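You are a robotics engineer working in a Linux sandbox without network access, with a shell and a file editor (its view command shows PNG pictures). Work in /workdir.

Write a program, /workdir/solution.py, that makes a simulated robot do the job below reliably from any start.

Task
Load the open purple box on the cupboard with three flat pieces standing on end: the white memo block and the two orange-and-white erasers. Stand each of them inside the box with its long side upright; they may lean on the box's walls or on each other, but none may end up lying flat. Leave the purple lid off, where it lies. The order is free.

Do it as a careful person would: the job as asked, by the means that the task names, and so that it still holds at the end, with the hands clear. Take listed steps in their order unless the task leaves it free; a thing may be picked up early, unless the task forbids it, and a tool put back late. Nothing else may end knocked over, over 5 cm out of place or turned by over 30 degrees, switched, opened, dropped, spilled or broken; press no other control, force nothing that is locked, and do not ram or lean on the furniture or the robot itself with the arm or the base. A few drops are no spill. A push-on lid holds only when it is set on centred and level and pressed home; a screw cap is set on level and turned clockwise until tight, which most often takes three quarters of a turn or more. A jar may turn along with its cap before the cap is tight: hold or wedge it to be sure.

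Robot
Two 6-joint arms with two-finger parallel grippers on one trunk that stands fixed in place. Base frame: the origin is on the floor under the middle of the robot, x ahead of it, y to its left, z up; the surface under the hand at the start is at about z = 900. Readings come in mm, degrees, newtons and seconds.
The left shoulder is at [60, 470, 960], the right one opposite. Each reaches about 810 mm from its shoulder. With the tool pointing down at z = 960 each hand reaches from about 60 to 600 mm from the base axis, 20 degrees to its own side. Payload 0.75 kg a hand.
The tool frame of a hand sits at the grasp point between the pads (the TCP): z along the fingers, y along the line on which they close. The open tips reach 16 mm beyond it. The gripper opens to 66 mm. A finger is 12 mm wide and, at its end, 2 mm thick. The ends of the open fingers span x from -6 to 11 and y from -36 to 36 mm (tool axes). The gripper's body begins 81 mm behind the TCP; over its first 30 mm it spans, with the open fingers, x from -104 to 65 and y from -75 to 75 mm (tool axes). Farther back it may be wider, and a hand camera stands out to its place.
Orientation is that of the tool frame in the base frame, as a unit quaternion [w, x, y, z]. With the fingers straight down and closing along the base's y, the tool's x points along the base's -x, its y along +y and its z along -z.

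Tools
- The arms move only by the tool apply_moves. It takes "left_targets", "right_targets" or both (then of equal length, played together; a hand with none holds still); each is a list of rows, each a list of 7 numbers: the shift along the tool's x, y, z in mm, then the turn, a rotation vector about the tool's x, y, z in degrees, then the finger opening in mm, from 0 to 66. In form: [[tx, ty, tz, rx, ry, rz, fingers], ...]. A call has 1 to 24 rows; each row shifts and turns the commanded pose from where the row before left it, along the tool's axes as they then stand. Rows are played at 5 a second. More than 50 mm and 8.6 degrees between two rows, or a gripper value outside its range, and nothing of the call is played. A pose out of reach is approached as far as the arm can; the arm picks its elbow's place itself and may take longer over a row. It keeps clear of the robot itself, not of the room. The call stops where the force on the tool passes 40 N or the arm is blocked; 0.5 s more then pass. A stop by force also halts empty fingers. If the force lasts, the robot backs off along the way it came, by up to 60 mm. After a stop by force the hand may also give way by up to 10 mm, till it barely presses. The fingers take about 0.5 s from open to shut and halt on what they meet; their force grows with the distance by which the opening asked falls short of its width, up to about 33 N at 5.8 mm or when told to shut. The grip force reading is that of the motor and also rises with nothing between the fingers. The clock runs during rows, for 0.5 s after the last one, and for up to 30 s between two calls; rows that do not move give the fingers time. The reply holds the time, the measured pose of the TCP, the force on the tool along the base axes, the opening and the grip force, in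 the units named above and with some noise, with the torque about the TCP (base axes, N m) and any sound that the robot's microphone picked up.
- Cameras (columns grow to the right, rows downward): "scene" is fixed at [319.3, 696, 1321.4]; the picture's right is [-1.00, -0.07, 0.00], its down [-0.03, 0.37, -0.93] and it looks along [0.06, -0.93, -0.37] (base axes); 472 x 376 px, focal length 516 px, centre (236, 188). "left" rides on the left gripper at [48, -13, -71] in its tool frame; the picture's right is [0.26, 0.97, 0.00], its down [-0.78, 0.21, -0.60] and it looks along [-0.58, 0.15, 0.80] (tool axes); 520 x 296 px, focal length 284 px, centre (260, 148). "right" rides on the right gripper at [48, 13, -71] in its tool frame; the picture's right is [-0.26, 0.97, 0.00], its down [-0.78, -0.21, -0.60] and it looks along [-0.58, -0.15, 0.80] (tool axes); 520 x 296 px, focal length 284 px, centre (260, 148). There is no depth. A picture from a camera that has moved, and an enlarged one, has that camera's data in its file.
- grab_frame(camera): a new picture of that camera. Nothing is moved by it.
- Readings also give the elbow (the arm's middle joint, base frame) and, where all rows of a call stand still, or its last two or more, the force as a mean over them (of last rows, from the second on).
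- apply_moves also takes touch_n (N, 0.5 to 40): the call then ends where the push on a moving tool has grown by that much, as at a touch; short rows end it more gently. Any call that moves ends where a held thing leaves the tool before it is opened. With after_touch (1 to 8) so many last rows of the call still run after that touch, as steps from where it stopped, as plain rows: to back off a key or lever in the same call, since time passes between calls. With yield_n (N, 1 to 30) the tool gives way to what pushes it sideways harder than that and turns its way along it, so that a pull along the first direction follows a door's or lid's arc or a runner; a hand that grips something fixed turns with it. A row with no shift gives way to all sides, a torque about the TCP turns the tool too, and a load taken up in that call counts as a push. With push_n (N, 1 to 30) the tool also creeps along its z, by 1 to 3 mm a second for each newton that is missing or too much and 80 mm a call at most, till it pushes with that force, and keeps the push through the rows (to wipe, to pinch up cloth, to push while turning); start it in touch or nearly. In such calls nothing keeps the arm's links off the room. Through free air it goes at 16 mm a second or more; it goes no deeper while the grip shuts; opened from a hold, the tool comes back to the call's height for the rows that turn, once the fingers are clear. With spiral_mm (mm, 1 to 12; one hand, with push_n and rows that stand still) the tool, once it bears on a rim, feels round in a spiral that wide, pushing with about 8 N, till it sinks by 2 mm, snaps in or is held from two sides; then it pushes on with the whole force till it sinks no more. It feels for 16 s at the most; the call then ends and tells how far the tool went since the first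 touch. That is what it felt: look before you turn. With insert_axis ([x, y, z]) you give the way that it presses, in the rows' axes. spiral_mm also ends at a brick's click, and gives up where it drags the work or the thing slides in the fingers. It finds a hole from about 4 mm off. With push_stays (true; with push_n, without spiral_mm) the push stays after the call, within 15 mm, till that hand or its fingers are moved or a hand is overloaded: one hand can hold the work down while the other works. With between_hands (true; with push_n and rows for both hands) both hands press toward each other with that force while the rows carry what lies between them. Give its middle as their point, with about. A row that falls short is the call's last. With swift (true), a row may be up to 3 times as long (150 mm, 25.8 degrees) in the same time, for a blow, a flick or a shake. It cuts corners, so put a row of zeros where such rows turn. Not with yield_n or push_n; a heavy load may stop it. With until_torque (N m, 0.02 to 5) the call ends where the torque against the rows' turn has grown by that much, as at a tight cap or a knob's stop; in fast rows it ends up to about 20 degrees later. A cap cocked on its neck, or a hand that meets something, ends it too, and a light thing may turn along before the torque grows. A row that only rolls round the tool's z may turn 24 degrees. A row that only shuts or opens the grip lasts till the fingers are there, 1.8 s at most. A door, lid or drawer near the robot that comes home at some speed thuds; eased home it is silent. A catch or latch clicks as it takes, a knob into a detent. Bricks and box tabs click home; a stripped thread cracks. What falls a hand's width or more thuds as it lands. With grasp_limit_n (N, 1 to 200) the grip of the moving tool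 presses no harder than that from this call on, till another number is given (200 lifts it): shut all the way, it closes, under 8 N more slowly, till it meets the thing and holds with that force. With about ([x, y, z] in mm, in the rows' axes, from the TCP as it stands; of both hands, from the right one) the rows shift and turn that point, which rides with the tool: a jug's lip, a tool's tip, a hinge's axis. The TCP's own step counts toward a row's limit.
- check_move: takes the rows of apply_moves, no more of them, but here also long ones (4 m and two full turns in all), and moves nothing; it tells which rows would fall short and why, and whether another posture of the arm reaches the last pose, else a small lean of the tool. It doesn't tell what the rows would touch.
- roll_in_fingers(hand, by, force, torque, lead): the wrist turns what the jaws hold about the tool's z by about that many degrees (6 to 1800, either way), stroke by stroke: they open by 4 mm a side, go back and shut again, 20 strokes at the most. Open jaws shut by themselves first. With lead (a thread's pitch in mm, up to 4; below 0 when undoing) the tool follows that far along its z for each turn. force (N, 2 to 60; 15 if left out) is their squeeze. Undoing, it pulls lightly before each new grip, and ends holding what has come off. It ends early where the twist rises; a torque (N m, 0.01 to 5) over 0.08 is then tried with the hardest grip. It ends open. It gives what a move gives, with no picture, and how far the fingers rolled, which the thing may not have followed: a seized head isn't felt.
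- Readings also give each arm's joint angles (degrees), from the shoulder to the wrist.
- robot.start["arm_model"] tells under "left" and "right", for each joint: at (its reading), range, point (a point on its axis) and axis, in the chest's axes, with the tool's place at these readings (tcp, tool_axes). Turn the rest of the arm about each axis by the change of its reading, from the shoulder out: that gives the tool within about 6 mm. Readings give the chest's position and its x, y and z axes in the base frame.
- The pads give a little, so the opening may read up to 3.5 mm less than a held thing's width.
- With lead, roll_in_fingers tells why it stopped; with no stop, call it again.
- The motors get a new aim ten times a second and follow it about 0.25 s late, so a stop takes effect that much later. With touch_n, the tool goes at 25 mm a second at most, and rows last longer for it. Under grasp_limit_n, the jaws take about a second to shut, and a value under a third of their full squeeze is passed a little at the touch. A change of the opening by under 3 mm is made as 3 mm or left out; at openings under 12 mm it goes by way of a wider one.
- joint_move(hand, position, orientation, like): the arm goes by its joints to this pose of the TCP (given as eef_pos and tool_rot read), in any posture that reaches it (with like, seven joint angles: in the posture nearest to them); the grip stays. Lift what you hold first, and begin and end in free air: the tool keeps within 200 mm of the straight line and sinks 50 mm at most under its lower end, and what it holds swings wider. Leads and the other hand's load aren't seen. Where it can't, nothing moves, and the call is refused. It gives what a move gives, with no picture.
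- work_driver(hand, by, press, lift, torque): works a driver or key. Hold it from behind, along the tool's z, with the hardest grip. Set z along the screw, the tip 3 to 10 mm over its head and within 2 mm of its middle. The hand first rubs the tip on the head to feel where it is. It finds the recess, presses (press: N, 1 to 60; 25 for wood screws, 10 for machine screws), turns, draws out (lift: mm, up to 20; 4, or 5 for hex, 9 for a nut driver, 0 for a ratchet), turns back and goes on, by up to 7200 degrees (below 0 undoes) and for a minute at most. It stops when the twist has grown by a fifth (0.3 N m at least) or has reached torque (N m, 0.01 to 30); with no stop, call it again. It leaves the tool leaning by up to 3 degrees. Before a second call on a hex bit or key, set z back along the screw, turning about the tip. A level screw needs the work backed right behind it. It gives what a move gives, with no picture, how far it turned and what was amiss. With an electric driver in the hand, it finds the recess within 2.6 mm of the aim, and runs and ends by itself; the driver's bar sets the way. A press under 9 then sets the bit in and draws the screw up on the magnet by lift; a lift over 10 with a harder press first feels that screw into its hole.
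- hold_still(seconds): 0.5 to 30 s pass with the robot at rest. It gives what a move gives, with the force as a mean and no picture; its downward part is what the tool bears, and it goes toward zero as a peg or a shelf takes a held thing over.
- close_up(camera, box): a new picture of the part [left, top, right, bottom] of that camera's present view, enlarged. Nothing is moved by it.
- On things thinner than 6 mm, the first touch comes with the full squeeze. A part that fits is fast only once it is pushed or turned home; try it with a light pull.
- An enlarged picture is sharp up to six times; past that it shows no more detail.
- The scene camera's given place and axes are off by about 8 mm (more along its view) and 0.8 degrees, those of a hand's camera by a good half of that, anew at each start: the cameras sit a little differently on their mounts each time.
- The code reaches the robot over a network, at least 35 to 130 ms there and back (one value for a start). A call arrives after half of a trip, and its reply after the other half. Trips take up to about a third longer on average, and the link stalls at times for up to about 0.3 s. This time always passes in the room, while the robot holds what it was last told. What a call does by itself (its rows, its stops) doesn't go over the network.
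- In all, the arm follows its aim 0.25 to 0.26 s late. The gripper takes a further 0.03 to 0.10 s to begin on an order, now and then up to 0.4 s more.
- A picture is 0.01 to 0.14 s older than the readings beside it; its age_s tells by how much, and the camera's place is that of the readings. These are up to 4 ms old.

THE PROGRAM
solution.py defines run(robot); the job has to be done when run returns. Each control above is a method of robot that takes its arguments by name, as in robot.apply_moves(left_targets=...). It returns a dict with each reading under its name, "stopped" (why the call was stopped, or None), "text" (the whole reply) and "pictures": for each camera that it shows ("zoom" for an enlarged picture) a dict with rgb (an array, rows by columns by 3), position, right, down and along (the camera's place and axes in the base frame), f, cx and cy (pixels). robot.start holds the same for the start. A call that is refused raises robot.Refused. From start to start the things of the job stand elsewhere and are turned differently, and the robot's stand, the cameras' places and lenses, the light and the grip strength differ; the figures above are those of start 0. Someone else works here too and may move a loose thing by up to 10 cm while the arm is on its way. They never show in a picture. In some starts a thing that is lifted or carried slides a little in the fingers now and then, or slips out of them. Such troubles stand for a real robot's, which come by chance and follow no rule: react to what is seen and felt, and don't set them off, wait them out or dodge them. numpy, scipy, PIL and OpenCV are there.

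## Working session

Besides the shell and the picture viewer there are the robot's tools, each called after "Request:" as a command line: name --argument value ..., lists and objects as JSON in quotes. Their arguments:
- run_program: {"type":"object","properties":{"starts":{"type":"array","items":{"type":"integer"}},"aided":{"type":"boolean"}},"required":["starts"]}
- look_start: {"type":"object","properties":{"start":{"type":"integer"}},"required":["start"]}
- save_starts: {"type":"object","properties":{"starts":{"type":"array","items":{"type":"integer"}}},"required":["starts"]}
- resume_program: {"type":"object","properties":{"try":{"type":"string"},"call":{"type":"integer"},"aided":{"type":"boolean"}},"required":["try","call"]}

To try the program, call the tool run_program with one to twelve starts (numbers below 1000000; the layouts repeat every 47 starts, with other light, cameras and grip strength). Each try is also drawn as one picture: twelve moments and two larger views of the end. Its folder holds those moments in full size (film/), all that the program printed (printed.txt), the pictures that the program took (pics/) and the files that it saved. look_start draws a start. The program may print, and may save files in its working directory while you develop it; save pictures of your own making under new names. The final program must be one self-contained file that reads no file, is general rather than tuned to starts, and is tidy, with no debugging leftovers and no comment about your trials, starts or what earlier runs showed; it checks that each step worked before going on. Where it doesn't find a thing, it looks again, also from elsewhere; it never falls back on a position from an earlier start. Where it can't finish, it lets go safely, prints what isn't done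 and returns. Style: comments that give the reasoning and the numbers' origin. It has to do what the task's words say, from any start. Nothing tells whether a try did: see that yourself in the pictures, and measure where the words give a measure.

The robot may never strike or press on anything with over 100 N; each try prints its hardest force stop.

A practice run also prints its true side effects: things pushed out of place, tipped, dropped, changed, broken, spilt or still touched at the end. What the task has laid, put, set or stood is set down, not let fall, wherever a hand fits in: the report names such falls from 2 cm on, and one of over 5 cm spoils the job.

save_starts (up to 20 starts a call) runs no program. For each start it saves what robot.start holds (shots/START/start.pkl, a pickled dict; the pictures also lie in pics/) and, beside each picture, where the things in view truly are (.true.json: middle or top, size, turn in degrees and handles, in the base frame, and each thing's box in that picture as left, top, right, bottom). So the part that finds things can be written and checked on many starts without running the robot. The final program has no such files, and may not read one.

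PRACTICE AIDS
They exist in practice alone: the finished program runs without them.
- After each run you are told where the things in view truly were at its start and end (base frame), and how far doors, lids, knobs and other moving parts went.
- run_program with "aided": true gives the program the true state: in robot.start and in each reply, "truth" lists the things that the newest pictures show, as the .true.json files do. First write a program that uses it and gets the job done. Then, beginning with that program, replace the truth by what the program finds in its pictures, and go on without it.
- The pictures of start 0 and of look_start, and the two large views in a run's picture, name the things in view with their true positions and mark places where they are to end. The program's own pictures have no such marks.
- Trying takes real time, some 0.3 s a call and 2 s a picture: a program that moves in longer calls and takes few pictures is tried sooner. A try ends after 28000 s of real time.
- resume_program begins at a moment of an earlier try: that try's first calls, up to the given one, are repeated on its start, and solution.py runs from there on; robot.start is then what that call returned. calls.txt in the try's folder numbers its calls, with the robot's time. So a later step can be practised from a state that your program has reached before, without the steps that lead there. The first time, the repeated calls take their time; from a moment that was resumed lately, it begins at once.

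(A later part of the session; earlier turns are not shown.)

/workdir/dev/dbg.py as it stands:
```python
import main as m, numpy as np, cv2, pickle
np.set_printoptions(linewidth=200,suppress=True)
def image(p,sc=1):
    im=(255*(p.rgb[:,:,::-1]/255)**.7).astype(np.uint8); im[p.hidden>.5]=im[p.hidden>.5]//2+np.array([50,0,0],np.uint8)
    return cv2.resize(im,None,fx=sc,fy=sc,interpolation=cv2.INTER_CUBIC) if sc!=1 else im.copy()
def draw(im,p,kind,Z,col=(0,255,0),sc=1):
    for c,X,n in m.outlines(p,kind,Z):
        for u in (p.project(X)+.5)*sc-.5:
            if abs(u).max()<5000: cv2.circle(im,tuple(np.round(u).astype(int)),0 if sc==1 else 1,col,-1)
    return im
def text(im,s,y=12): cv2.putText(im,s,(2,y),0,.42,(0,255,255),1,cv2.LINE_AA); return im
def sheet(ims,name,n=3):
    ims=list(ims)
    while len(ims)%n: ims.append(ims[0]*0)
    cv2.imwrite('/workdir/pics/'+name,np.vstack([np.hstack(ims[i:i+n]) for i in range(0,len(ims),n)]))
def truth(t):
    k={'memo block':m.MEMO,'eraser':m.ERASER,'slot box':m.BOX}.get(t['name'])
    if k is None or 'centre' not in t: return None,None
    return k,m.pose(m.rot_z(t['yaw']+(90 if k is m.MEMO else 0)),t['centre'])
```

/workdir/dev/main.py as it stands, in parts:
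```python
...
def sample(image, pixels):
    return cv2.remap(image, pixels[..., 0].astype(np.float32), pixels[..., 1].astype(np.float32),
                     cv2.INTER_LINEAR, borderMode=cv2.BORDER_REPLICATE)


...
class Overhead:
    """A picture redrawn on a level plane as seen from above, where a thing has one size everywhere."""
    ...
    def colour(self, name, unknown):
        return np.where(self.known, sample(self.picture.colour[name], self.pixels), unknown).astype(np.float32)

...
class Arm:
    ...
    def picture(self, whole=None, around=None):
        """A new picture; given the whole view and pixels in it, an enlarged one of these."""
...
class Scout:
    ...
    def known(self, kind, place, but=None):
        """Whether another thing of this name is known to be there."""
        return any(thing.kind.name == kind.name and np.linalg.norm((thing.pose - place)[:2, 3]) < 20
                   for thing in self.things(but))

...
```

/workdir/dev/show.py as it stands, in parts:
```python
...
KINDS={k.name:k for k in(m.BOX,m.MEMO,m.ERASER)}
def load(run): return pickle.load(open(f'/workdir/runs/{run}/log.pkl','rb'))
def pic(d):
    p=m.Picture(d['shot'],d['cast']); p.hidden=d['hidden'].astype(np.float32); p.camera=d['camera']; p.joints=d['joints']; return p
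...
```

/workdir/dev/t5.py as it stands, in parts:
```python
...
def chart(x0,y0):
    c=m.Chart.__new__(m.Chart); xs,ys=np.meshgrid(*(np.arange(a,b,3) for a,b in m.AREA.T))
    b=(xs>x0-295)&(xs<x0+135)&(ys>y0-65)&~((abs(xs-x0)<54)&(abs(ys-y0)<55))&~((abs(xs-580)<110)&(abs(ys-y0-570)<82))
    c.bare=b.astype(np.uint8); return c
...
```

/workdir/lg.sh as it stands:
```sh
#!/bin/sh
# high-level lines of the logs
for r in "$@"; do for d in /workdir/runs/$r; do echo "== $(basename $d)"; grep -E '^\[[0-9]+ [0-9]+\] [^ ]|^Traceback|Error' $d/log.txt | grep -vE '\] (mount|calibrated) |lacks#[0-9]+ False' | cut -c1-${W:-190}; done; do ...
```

```bash
cd /workdir; W=230 ./lg.sh '054_start751' | grep -v standing# | head -120
```

```text
== 054_start751
[157 157] SLIDE [ 587.4 -201.4  928.2] yaw 54.9 tilt 0.2 -> [-94.   34.2] head 55 tilt 20 cost -5.0
[184 210] slid [ 494.1 -167.4  929. ] yaw 54.5 tilt 0.5 [-92.8  32.2   0. ]
[216 240] PICK memo block right 1 37.5 cost 1.1
[225 261] LOOK FAILED #75 memo block
[225 261] TROUBLE in pick the memo block is no longer where it was
[225 261] RECOVER m[664,-147,907] t0; e[549,-57,906] t0; e[400,-71,906] t0;
[262 293] DRAW [554.6 -56.4 905.8] yaw 94.2 tilt 0.0 -> [539.4 -43.3] open 7
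[280 334] drawn [528.3 -35.9 905.8] yaw 94.4 tilt 0.2
[312 363] DRAW [ 670.9 -146.2  906.7] yaw 29.5 tilt 0.1 -> [ 685.7 -172.3] open 19
[322 393] STOP time_s: 393.1
[322 393] TROUBLE in send the right arm stopped in row 5 (right hand): the force on the tool passed its limit at 40 N (the readings are from after the stop); the commanded pose is now the measured one
[329 400] STOP time_s: 399.9
[329 400] TROUBLE in send the right arm stopped in row 1 (right hand): the force on the tool passed its limit at 40 N (the readings are from after the stop); the commanded pose is now the measured one
[344 415] inched right [-1.1  1.   8.2  0.7 -1.2  0.2]
[351 426] drawn [ 698.4 -193.5  907.2] yaw 28.9 tilt 0.0
[383 454] PICK memo block right 1 30.0 cost 0.5
[402 486] hoist [[666.0, -211.0, 960.0], [626.0, -191.0, 960.0], [626.0, -191.0, 1040.0]] 0.0s
[407 490] LAY [ 623.6 -308.5  919.8]
[407 490] hoist [[622.0, -312.0, 960.0], [582.0, -272.0, 960.0], [582.0, -272.0, 1040.0]] 0.0s
[418 505] lowered [ 0.9 -0.2  0.1  0.5 -0.5 -0.6]
[418 505] let go [ 641.5 -278.5  908.6] yaw 60.6 tilt 1.0 q [68. 60.]
[426 514] SLIDE [ 494.1 -167.4  929. ] yaw 54.5 tilt 0.5 -> [ 92.8 -32.2] head 54 tilt 20 cost 0.0
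[449 559] slid [ 584.3 -196.4  929.3] yaw 54.9 tilt 0.4 [-2.7  3.6  0. ]
[449 559] PICK eraser right 1 37.5 cost 0.4
[464 588] hoist [[384.0, -95.0, 957.0], [504.0, -115.0, 957.0], [504.0, -115.0, 1037.0]] 0.0s
[469 593] hold#143 True 0.95/0.64 [ 2.2  0.4 -2.9 -0.7  0.6 -0.1] at [ 519.9 -102.8 1022.5] yaw 49.7 tilt 1.1 w 20.9 m[636,-279,907] t0; e[524,-37,906] t0; e[517,-102,1022] t1;
[481 606] LOOK FAILED #151 box
[491 619] lowered [-0.1  1.7  2.9  0.8 -0.9 -0. ]
[491 619] let go [ 612.4 -170.5  938.1] yaw -119.0 tilt 87.6 q [79. 38.]
[500 628] PUT done m[636,-279,907] t0; e[524,-37,906] t0; e[606,-172,935] t90;
[532 660] PICK eraser left -1 40.0 cost 2.1
[547 676] hoist [[506.0, 13.0, 1037.0]] 0.0s
[550 679] LAY [463.8 -60.5 919.5]
[550 679] hoist [[453.0, -48.0, 1037.0]] 0.0s
[557 690] lowered [ 1.  -1.1 -1.8 -0.1 -0.8 -0.2]
[557 690] let go [491.8 -71.  904.8] yaw 159.8 tilt 0.9 q [48. 54.]
[565 699] PICK eraser right -1 32.5 cost 0.5
[582 727] hoist [[461.0, -61.0, 957.0], [481.0, -81.0, 957.0], [481.0, -81.0, 1037.0]] 0.0s
[599 746] LOOK FAILED #198 box
[608 758] lowered [ 0.5 -1.9  1.4 -0.1 -0.8 -0.1]
[608 758] let go [ 609.3 -226.2  935.9] yaw -42.9 tilt 87.2 q [63. 72.]
[617 767] PUT done m[636,-279,907] t0; e[602,-226,935] t90; e[606,-172,935] t90;
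[617 767] PICK memo block right 1 32.5 cost 1.7
[640 795] hoist [[623.0, -311.0, 1040.0]] 0.8s
[645 804] STOP time_s: 804.2
[645 804] TROUBLE in send the right arm stopped in row 16 (right hand): the arm was blocked (hand on something outside); the commanded pose is now the measured one
[645 804] RECOVER m[623,-267,1051] t40; e[602,-226,935] t90; e[606,-172,935] t90;
[646 806] LAY [ 625.4 -307.2  919.7]
[646 806] hoist [[623.0, -311.0, 1040.0]] 0.7s
[656 821] lowered [ 4.   0.4 -0.2  0.9 -0.9 -0.3]
[656 821] let go [ 645.9 -278.   908.4] yaw 60.3 tilt 1.2 q [68. 58.]
[665 832] PICK memo block right 1 32.5 cost 2.0
[666 839] STOP time_s: 838.6
[666 839] TROUBLE in jump the right arm stopped (right hand): the force on the tool passed its limit at 40 N (the readings are from after the stop); the commanded pose is now the measured one
[666 839] RECOVER m[640,-278,907] t0; e[602,-226,935] t90; e[606,-172,935] t90;
[667 840] PICK memo block right 1 32.5 cost 5.0
[668 847] STOP time_s: 847.0
[668 847] TROUBLE in jump the right arm stopped (right hand): the force on the tool passed its limit at 40 N (the readings are from after the stop); the commanded pose is now the measured one
[668 847] RECOVER m[640,-278,907] t0; e[602,-226,935] t90; e[606,-172,935] t90;
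[701 880] PICK memo block right 1 12.5 cost 2.9
[724 917] hoist [[596.0, -312.0, 1040.0]] 0.6s
[727 920] LAY [ 445.8 -214.6  919. ]
[727 920] hoist [[445.0, -216.0, 959.0], [445.0, -196.0, 959.0], [445.0, -196.0, 1039.0]] 0.0s
[737 932] lowered [ 1.7  1.3 -0.6  0.6 -0.8  0.1]
[737 932] let go [ 462.3 -187.2  908.2] yaw 60.5 tilt 1.5 q [95. 57.]
[745 940] PICK memo block right 1 32.5 cost -0.3
[763 958] hold#252 True 0.98/0.83 [-1.3  0.9  1.1 -1.3 -1.7 -1.1] at [ 465.3 -186.2  907.2] yaw 62.5 tilt 0.4 w 57.0 m[460,-187,907] t0; e[602,-226,935] t90; e[606,-172,935] t90;
[764 960] hoist [[445.0, -220.0, 1040.0]] 0.0s
[770 972] STOP time_s: 972.1
[770 972] TROUBLE in send the right arm stopped in row 6 (right hand): the force on the tool passed its limit at 40 N (the readings are from after the stop); the commanded pose is now the measured one
[770 972] RECOVER m[607,-291,1047] t88; e[602,-226,935] t90; e[606,-172,935] t90;
[771 974] LAY [ 447.  -216.2  920. ]
[771 974] hoist [[445.0, -220.0, 1040.0]] 0.0s
[780 988] lowered [ 1.4  0.8 -0.2  0.4 -0.5  0.1]
[780 988] let go [ 466.5 -180.8  908.8] yaw 62.2 tilt 2.4 q [110.  37.]
[789 1000] PICK memo block right 1 32.5 cost -0.3
[808 1020] hoist [[450.0, -213.0, 960.0], [430.0, -193.0, 960.0], [430.0, -193.0, 1040.0]] 0.0s
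[817 1035] STOP time_s: 1035.0
[817 1035] TROUBLE in send the right arm stopped in row 5 (right hand): the force on the tool passed its limit at 40 N (the readings are from after the stop); the commanded pose is now the measured one
[817 1035] RECOVER m[605,-297,1047] t88; e[602,-226,935] t90; e[606,-172,935] t90;
[818 1037] LAY [ 451.8 -209.5  919.8]
[818 1037] hoist [[450.0, -213.0, 960.0], [430.0, -193.0, 960.0], [430.0, -193.0, 1040.0]] 0.0s
[829 1053] lowered [ 1.8  0.8 -0.8  0.6 -0.6 -0.3]
[829 1053] let go [ 468.9 -179.8  907.8] yaw 62.0 tilt 0.8 q [109.  37.]
[838 1064] PICK memo block right 1 32.5 cost -0.3
[855 1083] hoist [[451.0, -213.0, 960.0], [431.0, -193.0, 960.0], [431.0, -193.0, 1040.0]] 0.0s
[864 1097] STOP time_s: 1097.0
[864 1097] TROUBLE in send the right arm stopped in row 5 (right hand): the force on the tool passed its limit at 40 N (the readings are from after the stop); the commanded pose is now the measured one
[864 1097] RECOVER m[604,-297,1046] t88; e[602,-226,935] t90; e[606,-172,935] t90;
[865 1099] LAY [ 453.3 -209.   919.7]
[865 1099] hoist [[451.0, -213.0, 960.0], [431.0, -193.0, 960.0], [431.0, -193.0, 1040.0]] 0.0s
[878 1118] lowered [ 1.4  1.4  0.2  0.6 -0.8 -0.1]
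[878 1118] let go [ 470.9 -177.4  908. ] yaw 61.8 tilt 0.9 q [108.  37.]
[887 1128] PICK memo block right 1 32.5 cost -0.3
[904 1144] hoist [[454.0, -211.0, 960.0], [434.0, -191.0, 960.0], [434.0, -191.0, 1040.0]] 0.0s
[913 1158] STOP time_s: 1157.5
[913 1158] TROUBLE in send the right arm stopped in row 5 (right hand): the force on the tool passed its limit at 40 N (the readings are from after the stop); the commanded pose is now the measured one
[913 1158] RECOVER m[606,-295,1048] t88; e[602,-226,935] t90; e[606,-172,935] t90;
[914 1159] LAY [ 455.7 -206.8  919.8]
[914 1159] hoist [[454.0, -211.0, 960.0], [434.0, -191.0, 960.0], [434.0, -191.0, 1040.0]] 0.0s
[925 1176] lowered [ 1.6  0.5 -0.2  0.7 -0.7 -0.5]
[925 1176] let go [ 473.3 -176.6  907.7] yaw 61.6 tilt 1.1 q [108.  37.]
[934 1186] PICK memo block right 1 32.5 cost -0.3
[953 1203] hoist [[456.0, -209.0, 960.0], [436.0, -189.0, 960.0], [436.0, -189.0, 1040.0]] 0.0s
[962 1217] STOP time_s: 1216.7
[962 1217] TROUBLE in send the right arm stopped in row 5 (right hand): the force on the tool passed its limit at 40 N (the readings are from after the stop); the commanded pose is now the measured one
[962 1217] RECOVER m[605,-296,1047] t88; e[602,-226,935] t90; e[606,-172,935] t90;
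[963 1218] LAY [ 458.2 -205.6  919.9]
[963 1218] hoist [[456.0, -209.0, 960.0], [436.0, -189.0, 960.0], [436.0, -189.0, 1040.0]] 0.0s
[973 1234] lowered [ 1.4  0.2 -0.   0.3 -0.3 -0.2]
[973 1234] let go [ 474.7 -177.7  907.3] yaw 61.4 tilt 0.4 q [107.  38.]
[982 1245] PICK memo block right 1 32.5 cost -0.3
[1001 1264] hoist [[457.0, -210.0, 960.0], [437.0, -190.0, 960.0], [437.0, -190.0, 1040.0]] 0.0s
[1010 1278] STOP time_s: 1278.5
[1010 1278] TROUBLE in send the right arm stopped in row 5 (right hand): the force on the tool passed its limit at 40 N (the readings are from after the stop); the commanded pose is now the measured one
[1010 1278] RECOVER m[605,-297,1044] t88; e[602,-226,935] t90; e[606,-172,935] t90;
[1011 1280] LAY [ 459.5 -206.6  919.9]
[1011 1280] hoist [[457.0, -210.0, 960.0], [437.0, -190.0, 960.0], [437.0, -190.0, 1040.0]] 0.0s
[1024 1299] lowered [ 3.7 -0.  -1.1  0.4 -0.5 -0.5]
```

View /workdir/runs/054_start751/film.png

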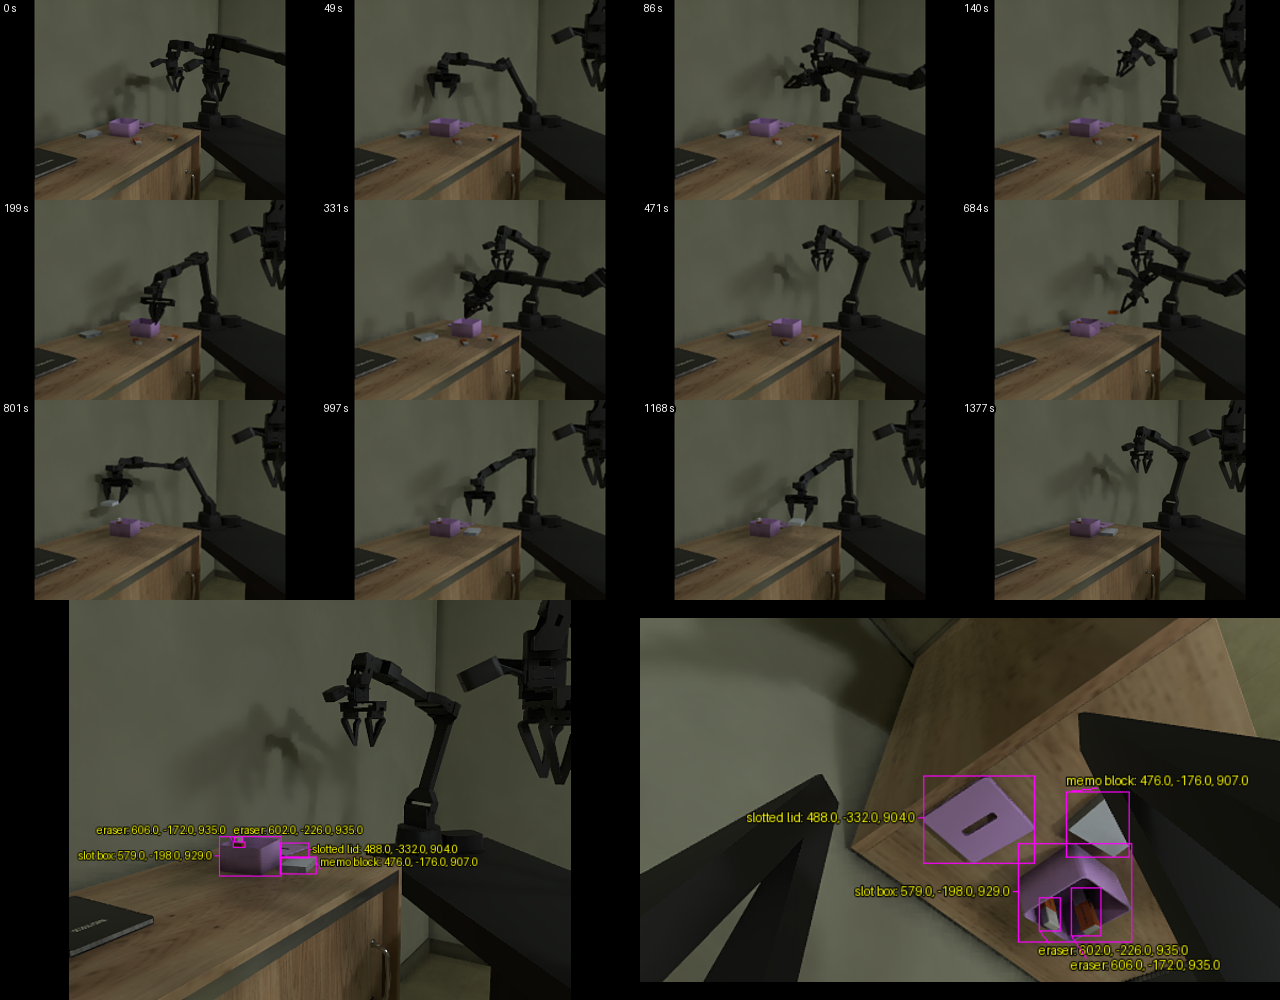

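```bash
cd /workdir; awk -F'[][ ]' '($2>=638 && $2<=646) || ($2>=663 && $2<=668) || ($2>=764 && $2<=771)|| ($2>=808 && $2<=818)' runs/054_start751/log.txt | cut -c1-220 | grep -v '^left_'; ls runs/054_start751
```

```text
[639 794]  hold#211 True 0.89/0.80 [-0.1 -0.  -0.4  0.2  0.1  0. ] at [ 641.9 -278.2  907.5] yaw 60.3 tilt 0.1 w 57.0 m[636,-279,907] t0; e[602,-226,935] t90; e[606,-172,935] t90;
[640 795]   move right [ 623.3 -310.9  939.9] err [ 0.2 -5.2 -2.8 -0.1  0.4 -0.3] q [  7.  35.  67.  28.  62. -64.] F [-0.3, 1.0, -10.3]
[640 795] hoist [[623.0, -311.0, 1040.0]] 0.8s
[641 798]   move right [ 623.3 -310.9 1039.9] err [-0.4  0.8 -1.7  0.   0.1  0.1] q [  8.  34.  51.  25.  78. -55.] F [-25.7, -3.5, -9.0]
[643 798]  hold#213 True 0.98/0.80 [ 0.   0.1 -0.2 -0.3 -0.1 -0.1] at [ 639.  -281.4 1026.5] yaw 60.7 tilt 0.1 w 57.0 m[633,-282,1027] t0; e[602,-226,935] t90; e[606,-172,935] t90;
[645 804] STOP time_s: 804.2
[645 804]   text stops so far: 3, the hardest at 40 N | stopped in row 16 (right hand): the arm was blocked (hand on something outside); the commanded pose is now the measured one
[645 804] TROUBLE in send the right arm stopped in row 16 (right hand): the arm was blocked (hand on something outside); the commanded pose is now the measured one
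[645 804] RECOVER m[623,-267,1051] t40; e[602,-226,935] t90; e[606,-172,935] t90;
[646 806] LAY [ 625.4 -307.2  919.7]
[646 806] hoist [[623.0, -311.0, 1040.0]] 0.7s
[664 829]  seen#218 right memo block 0.96/1.00 spot 11 dc 0.1 [ 646.1 -277.8  907.2] yaw 60.2 tilt 0.1 d [0.2 0.2 0.1]
[665 832]   move right [ 604.1 -334.8 1060. ] err [ -1.9   0.3 -13.5   0.3   2.1  -0.5] q [  5.  30.  55.  27.  81. -56.] F [-29.5, 0.9, -12.1]
[665 832]  make_way False 0s
[665 832] PICK memo block right 1 32.5 cost 2.0
[666 839] STOP time_s: 838.6
[666 839]   text stops so far: 4, the hardest at 40 N | stopped (right hand): the force on the tool passed its limit at 40 N (the readings are from after the stop); the commanded pose is now the measured one
[666 839] TROUBLE in jump the right arm stopped (right hand): the force on the tool passed its limit at 40 N (the readings are from after the stop); the commanded pose is now the measured one
[666 839] RECOVER m[640,-278,907] t0; e[602,-226,935] t90; e[606,-172,935] t90;
[667 840]   text stops so far: 4, the hardest at 40 N
[667 840]   move right [ 603.9 -331.8 1060. ] err [ 1.6 -0.6  6.4 -0.  -1.2 -0.2] q [  5.  30.  51.  26.  83. -56.] F [-16.2, -2.7, -10.8]
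[667 840]  make_way False 0s
[667 840] PICK memo block right 1 32.5 cost 5.0
[668 847] STOP time_s: 847.0
[668 847]   text stops so far: 5, the hardest at 40 N | stopped (right hand): the force on the tool passed its limit at 40 N (the readings are from after the stop); the commanded pose is now the measured one
[668 847] TROUBLE in jump the right arm stopped (right hand): the force on the tool passed its limit at 40 N (the readings are from after the stop); the commanded pose is now the measured one
[668 847] RECOVER m[640,-278,907] t0; e[602,-226,935] t90; e[606,-172,935] t90;
[764 960]   move right [ 444.9 -219.9  940.2] err [-0.7 -1.7 -1.9 -0.4  0.3  0.4] q [ 25.   8. 110.  29.  41. -56.] F [11.7, 7.0, -4.6]
[764 960] hoist [[445.0, -220.0, 1040.0]] 0.0s
[765 962]   move right [ 444.9 -219.9 1040.2] err [-0.9 -0.2  0.9  0.2 -0.2 -0.1] q [ 26.   2.  98.  21.  57. -44.] F [0.5, 0.5, -9.4]
[767 962]  hold#254 True 1.00/0.83 [ 0.1  0.1 -0.2  0.4  0.1  0.2] at [ 462.2 -185.7 1025. ] yaw 62.1 tilt 2.1 w 57.0 m[457,-186,1025] t2; e[602,-226,935] t90; e[606,-172,935] t90;
[770 972] STOP time_s: 972.1
[770 972]   text the right forearm leant on something, up to 12 N | stops so far: 6, the hardest at 40 N | stopped in row 6 (right hand): the force on the tool passed its limit at 40 N (the readings are from after the st
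[770 972] TROUBLE in send the right arm stopped in row 6 (right hand): the force on the tool passed its limit at 40 N (the readings are from after the stop); the commanded pose is now the measured one
[770 972] RECOVER m[607,-291,1047] t88; e[602,-226,935] t90; e[606,-172,935] t90;
[771 974] LAY [ 447.  -216.2  920. ]
[771 974] hoist [[445.0, -220.0, 1040.0]] 0.0s
[808 1020]   move right [ 449.8 -213.3  940. ] err [ 2.6  0.1 -1.3  0.3  0.  -0. ] q [ 25.  10. 107.  30.  41. -57.] F [-0.7, 1.1, -11.1]
[808 1020] hoist [[450.0, -213.0, 960.0], [430.0, -193.0, 960.0], [430.0, -193.0, 1040.0]] 0.0s
[809 1021]   move right [ 449.8 -213.3  960. ] err [-0.8 -0.9  1.4 -0.2 -0.2 -0.2] q [ 26.   8. 106.  27.  44. -53.] F [0.9, -0.4, -11.5]
[810 1023]   move right [ 429.8 -193.3  960. ] err [ 0.1 -0.7 -0.1 -0.2  0.1 -0.4] q [ 30.   7. 107.  25.  42. -48.] F [17.1, 8.9, -0.9]
[811 1024]   move right [ 429.8 -193.3 1040. ] err [-2.1  0.1 -1.1  0.   0.1 -0.1] q [ 30.   2.  98.  20.  56. -41.] F [0.7, 0.1, -9.4]
[813 1024]  hold#269 True 0.99/0.80 [ 0.1  0.1 -0.2  0.3  0.1  0.2] at [ 442.7 -164.5 1027.1] yaw 62.2 tilt 0.1 w 57.0 m[437,-165,1027] t0; e[602,-226,935] t90; e[606,-172,935] t90;
[815 1028]   move right [ 427.7 -193.2 1060. ] err [-0.4  0.3  0.1  0.1 -0.1  0.3] q [ 30.   2.  94.  19.  59. -40.] F [0.3, 1.3, -9.6]
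[817 1035] STOP time_s: 1035.0
[817 1035]   text stops so far: 7, the hardest at 40 N | stopped in row 5 (right hand): the force on the tool passed its limit at 40 N (the readings are from after the stop); the commanded pose is now the measured one
[817 1035] TROUBLE in send the right arm stopped in row 5 (right hand): the force on the tool passed its limit at 40 N (the readings are from after the stop); the commanded pose is now the measured one
[817 1035] RECOVER m[605,-297,1047] t88; e[602,-226,935] t90; e[606,-172,935] t90;
[818 1037] LAY [ 451.8 -209.5  919.8]
[818 1037] hoist [[450.0, -213.0, 960.0], [430.0, -193.0, 960.0], [430.0, -193.0, 1040.0]] 0.0s
calls.txt
chart125.png
chart157.png
chart216.png
chart262.png
chart312.png
chart383.png
chart532.png
chart701.png
film
film.png
log.pkl
log.txt
pics
printed.txt
solution.py
```

```bash
cd /workdir; awk '/^\[645 804\] STOP/,/^\[646/' runs/054_start751/log.txt | head -24 | cut -c1-200; awk '/^\[770 972\] STOP/,/^\[771/' runs/054_start751/log.txt | head -24| cut -c1-200; sed -n '/^ *643/,/^ *647/p' runs/054_start751/calls.txt | cut -c1-200; cat dev/t33.py | head -40; grep -c . runs/054_start751/calls.txt; grep -h "leant" runs/*/log.txt | cut -c1-150 | head -30; grep -l "leant\|was blocked" runs/*/log.txt
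```

```text
[645 804] STOP time_s: 804.2
left_eef_pos: [267.2, 386.7, 1166.2]
left_tool_rot: [0.002, 0.171, 0.985, 0.032]
left_ft_force: [1.0, -0.7, -1.1]
left_moment: [0.02, 0.0, -0.04]
left_opening: 65.7
left_finger_force: 0.1
left_joint angles: [25.1, -21.7, 0.0, 91.3, -3.9, 111.2, 4.0]
left_elbow: [10.1, 494.0, 1260.9]
right_eef_pos: [596.5, -283.0, 1061.7]
right_tool_rot: [0.116, -0.045, 0.936, 0.33]
right_ft_force: [-10.9, -1.8, -2.7]
right_moment: [0.12, 0.13, 0.08]
right_opening: 57.0
right_finger_force: 26.2
right_joint angles: [7.1, 30.7, 0.0, 54.6, 37.8, 78.6, -0.8]
right_elbow: [262.9, -445.1, 1188.0]
right 
[645 804]   text stops so far: 3, the hardest at 40 N | stopped in row 16 (right hand): the arm was blocked (hand on something outside); the commanded pose is now the measured one
[645 804] TROUBLE in send the right arm stopped in row 16 (right hand): the arm was blocked (hand on something outside); the commanded pose is now the measured one
[645 804] RECOVER m[623,-267,1051] t40; e[602,-226,935] t90; e[606,-172,935] t90;
[646 806] LAY [ 625.4 -307.2  919.7]
[770 972] STOP time_s: 972.1
left_eef_pos: [269.1, 385.9, 1172.3]
left_tool_rot: [0.013, 0.172, 0.985, 0.029]
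left_ft_force: [1.9, 0.1, 2.5]
left_moment: [0.07, 0.14, -0.04]
left_opening: 65.7
left_finger_force: 0.2
left_joint angles: [25.0, -21.8, 0.0, 90.1, -3.8, 111.1, 3.9]
left_elbow: [9.0, 493.9, 1260.9]
right_eef_pos: [598.7, -302.5, 1082.2]
right_tool_rot: [-0.273, 0.661, 0.586, 0.381]
right_ft_force: [14.8, 0.2, 5.3]
right_moment: [0.12, 0.3, 0.39]
right_opening: 57.0
right_finger_force: 25.8
right_joint angles: [0.7, 30.1, 0.0, 59.1, 55.1, 79.3, 92.3]
right_elbow: [262.0, -468.0, 1189.9]
right joint
[770 972]   text the right forearm leant on something, up to 12 N | stops so far: 6, the hardest at 40 N | stopped in row 6 (right hand): the force on the tool passed its limit at 40 N (the readings a
[770 972] TROUBLE in send the right arm stopped in row 6 (right hand): the force on the tool passed its limit at 40 N (the readings are from after the stop); the commanded pose is now the measured one
[770 972] RECOVER m[607,-291,1047] t88; e[602,-226,935] t90; e[606,-172,935] t90;
[771 974] LAY [ 447.  -216.2  920. ]
643 798.2 s close_up
644 800.6 s grab_frame
645 804.2 s apply_moves
646 805.8 s hold_still
647 809.5 s apply_moves
from t28 import *
import cv2
def chart_of(f):
    c=Chart.__new__(Chart); c.bare=(cv2.imread(f,0)>0).astype(np.uint8); _,lab=cv2.connectedComponents(c.bare); c.top=np.zeros_like(c.bare)
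    fill_hull(c.top,np.argwhere(lab==np.bincount(lab[lab>0]).argmax())[:,::-1]); return c
if __name__=='__main__':
    chart=chart_of('../runs/051_start361/chart154.png')
    box=Thing(BOX,lying(BOX,468,173,-10)); e=Thing(ERASER,lying(ERASER,399,-37,-131)); things=[box,st(ERASER,508,183,-10),Thing(MEMO,lying(MEMO,709,212,-38))]
    o=Options(arms,e,box,things); t0=time.time(); d=o.direct(e.pose); print(d.arm.name,d.tilt,d.cost,o.wary(d,chart).cost,time.time()-t0)
    chart.clear_under(e); r=o.relay(chart); print(r.pick.arm.name,r.pick.tilt,r.pick.cost,r.lay.grasp[:3,3],bearing(r.lay.grasp[:,2]),r.cost,time.time()-t0)
1084
[770 972]   text the right forearm leant on something, up to 12 N | stops so far: 6, the hardest at 40 N | stopped in row 6 (right hand): the force on
runs/054_start751/log.txt
```

View /workdir/runs/054_start751/chart125.png

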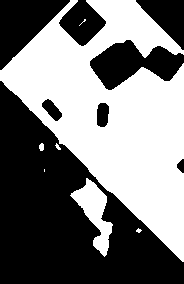

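```bash
cd /workdir; ls runs | wc -l; ls runs/*/log.pkl | wc -l; du -sh runs; ls runs/*/log.pkl | sed 's/runs\///; s/\/log.pkl//' | tr '\n' ' '; cat dev/t28.py | head -30; cat dev/show.py
```

```text
200
166
25G	runs
003_start0 004_start0 004_start11 004_start13 006_start7 007_start7 008_start7 009_start13 009_start7 010_start13 010_start7 011_start0 011_start13 011_start19 011_start4 020_start16 020_start4 020_start8 020_start9 021_start3 022_start3 023_start0 023_start18 023_start19 023_start3 025_start51 025_start53 025_start54 025_start57 025_start59 025_start62 025_start64 026_start54 026_start64 027_start0 027_start16 027_start56 027_start64 028_start100 028_start50 028_start66 029_start20 029_start21 029_start22 029_start23 029_start24 029_start25 029_start26 029_start27 030_start141 030_start144 030_start145 030_start147 030_start148 030_start149 030_start150 030_start151 030_start152 030_start153 030_start154 030_start156 031_start158 031_start159 031_start160 031_start161 031_start162 031_start163 031_start165 031_start166 031_start167 031_start168 032_start147 032_start149 033_start118 033_start162 033_start165 033_start188 033_start192 033_start194 033_start71 039_start118 039_start141 039_start147 039_start151 039_start158 039_start159 039_start165 039_start71 040_start141 040_start147 040_start151 040_start158 040_start165 040_start168 041_start141 041_start147 041_start158 041_start165 042_start235 042_start238 042_start239 042_start241 042_start242 042_start243 042_start244 042_start245 042_start247 042_start248 042_start250 043_start251 043_start252 043_start253 043_start254 043_start255 043_start256 043_start257 043_start258 043_start259 043_start260 043_start261 043_start262 044_start282 044_start286 044_start288 044_start289 044_start290 044_start291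 044_start292 044_start293 044_start294 044_start300 044_start307 047_start328 047_start375 047_start46 050_start375 050_start422 050_start46 051_start29 051_start332 051_start333 051_start335 051_start347 051_start349 051_start353 051_start354 051_start361 051_start44 052_start329 052_start339 052_start345 052_start351 052_start352 052_start361 052_start365 052_start408 052_start469 053_start46 053_start469 053_start516 053_start563 053_start610 054_start631 054_start657 054_start704 054_start751 "all layouts: does the box (or the box 10 mm taller) bar the way to a piece?"
from t20 import *
import json,glob,os,time,sys
def layout(s):
    T={}
    for f in glob.glob(f'../shots/{s}/pics/*.true.json'):
        for t in json.load(open(f))['things']:
            if 'centre' in t: T[(t['name'],tuple(t['centre']))]=t
    out=[]
    for (n,c),t in T.items():
        k={'memo block':MEMO,'eraser':ERASER,'slot box':BOX}.get(n)
        if k: out.append(Thing(k,lying(k,c[0],c[1],t['yaw']+(90 if k is MEMO else 0))))
    return out
def bare():
    c=Chart.__new__(Chart); xs,ys=np.meshgrid(*(np.arange(a,b,3) for a,b in AREA.T))
    c.top=np.ones(xs.shape,np.uint8); c.bare=c.top.copy(); return c
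if __name__=='__main__':
  for s in sorted(map(int,os.listdir('../shots'))):
    L=layout(s); box=[t for t in L if t.kind is BOX]
    if not box: print(s,'no box'); continue
    box=box[0]; line=[]
    for p in L:
        if p is box: continue
        r=[]
        for things in([box],[box,box.moved((0,0,10))]):
            o=Options(arms,p,box,things); k=o.any_picks(p.pose)
            r.append('%d'%len(k) if k else 'draw' if o.draw(bare()) else 'NONE')
        line.append(p.kind.name[0]+':'+'/'.join(r))
    print(s,np.round(box.pose[:2,3]),' '.join(line),flush=True)
"show.py run ids... [run ids...]: pictures with their fits"
from dbg import *
import sys
KINDS={k.name:k for k in(m.BOX,m.MEMO,m.ERASER)}
def load(run): return pickle.load(open(f'/workdir/runs/{run}/log.pkl','rb'))
def pic(d):
    p=m.Picture(d['shot'],d['cast']); p.hidden=d['hidden'].astype(np.float32); p.camera=d['camera']; p.joints=d['joints']; return p
if __name__=='__main__':
    ims=[]
    for a in sys.argv[1:]:
        if 'start' in a: L=load(a); continue
        x=a.split('-')
        for i in range(int(x[0]),int(x[-1])+1):
            if i>=len(L['pics']): continue
            p=pic(L['pics'][i]); im=image(p); s='#%d c%d'%(i,L['pics'][i]['call'])
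            for f in [f for f in L['fits'] if f['id']==i][:3]:
                k=KINDS[f['kind']]; draw(im,p,k,f['guess'],(0,0,255))
                if f['fit']: draw(im,p,k,f['fit'][0]); s+=' %.2f/%.2f'%f['fit'][2:4]
                else: s+=' None'
            ims.append(text(im,s))
    sheet(ims,'m1.png')
```

```bash
cd /workdir/dev; df -h /workdir | tail -1; cat > t40.py <<'E'
"wide charts: extract for each run the first chart's pictures over a larger area"
from show import *
import glob,os,sys,re
def first_chart(run):
    L=load(run); c=min(int(re.findall(r'chart(\d+)',f)[0]) for f in glob.glob(f'/workdir/runs/{run}/chart*.png'))
    P=[p for p in L['pics'] if p['call']<=c][-10:]
    return L,P
if __name__=='__main__':
    os.makedirs('/tmp/wall',exist_ok=True)
    seen=set()
    for d in sorted(glob.glob('/workdir/runs/0[45]*/log.pkl'),reverse=True):
        run=d.split('/')[-2]; n=int(run.split('start')[1])
        if os.path.exists(f'/tmp/wall/{run}.pkl'): continue
        try: L,P=first_chart(run)
        except Exception as e: print(run,e); continue
        pickle.dump(dict(pics=P,sends=L['sends'],start={k:v for k,v in L['start'].items()},early=[p for p in L['pics'][:14]]),open(f'/tmp/wall/{run}.pkl','wb')); print(run,n%47,flush=True)
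E
time python3 t40.py | tr '\n' ';'
```

```text
/dev/vda        252G   28G   54G  34% /
054_start751 46;054_start704 46;054_start657 46;054_start631 20;053_start610 46;053_start563 46;053_start516 46;053_start469 46;053_start46 46;052_start469 46;052_start408 32;052_start365 36;052_start361 32;052_start352 23;052_start351 22;052_start345 16;052_start339 10;052_start329 0;051_start44 44;051_start361 32;051_start354 25;051_start353 24;051_start349 20;051_start347 18;051_start335 6;051_start333 4;051_start332 3;051_start29 29;050_start46 46;050_start422 46;050_start375 46;047_start46 46;047_start375 46;047_start328 46;044_start307 25;044_start300 18;044_start294 12;044_start293 11;044_start292 10;044_start291 9;044_start290 8;044_start289 7;044_start288 6;044_start286 4;044_start282 0;043_start262 27;043_start261 26;043_start260 25;043_start259 24;043_start258 23;043_start257 22;043_start256 21;043_start255 20;043_start254 19;043_start253 18;043_start252 17;043_start251 16;042_start250 15;042_start248 13;042_start247 12;042_start245 10;042_start244 9;042_start243 8;042_start242 7;042_start241 6;042_start239 4;042_start238 3;042_start235 0;041_start165 24;041_start158 17;041_start147 6;041_start141 0;040_start168 27;040_start165 24;040_start158 17;040_start151 10;040_start147 6;040_start141 0;
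real	0m12.619s
user	0m3.242s
sys	0m5.792s
```

```bash
cd /workdir/dev; cat > t41.py <<'E'
from show import *
import glob,os,sys,re
LOW,HIGH=np.array([200,-700]),np.array([1100,750])
def wide(P,cell=5):
    plans=[m.Overhead(pic(p),m.TABLE,LOW,HIGH,cell) for p in P]
    wood=sum(p.colour('wood',0) for p in plans); views=sum(p.known for p in plans)
    rgb=sum(m.sample(p.picture.rgb,p.pixels)*p.known[...,None] for p in plans)/np.maximum(views,1)[...,None]
    return wood,views,rgb
if __name__=='__main__':
    seen={}; ims=[]
    for f in sorted(glob.glob('/tmp/wall/*.pkl'),reverse=True):
        n=int(f[:-4].split('start')[1])%47
        if n in seen: continue
        seen[n]=f
    for n,f in sorted(seen.items()):
        D=pickle.load(open(f,'rb')); wood,views,rgb=wide(D['pics'])
        im=np.clip(rgb[...,::-1]*1.4,0,255).astype(np.uint8).copy()
        bare=(wood>.6*np.maximum(views,1)).astype(np.uint8)
        cs,_=cv2.findContours(cv2.medianBlur(bare,5),cv2.RETR_EXTERNAL,cv2.CHAIN_APPROX_NONE); cv2.drawContours(im,cs,-1,(0,255,0),1)
        a=((m.AREA-LOW)/5).astype(int); cv2.rectangle(im,tuple(a[0]),tuple(a[1]),(255,0,0),1)
        cv2.putText(im,str(n),(3,15),0,.5,(0,255,255),1); ims.append(im)
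    while len(ims)%8: ims.append(ims[0]*0)
    cv2.imwrite('/workdir/pics/wide.png',np.vstack([np.hstack(ims[i:i+8]) for i in range(0,len(ims),8)]))
E
python3 t41.py
```

```text
(no output)
```

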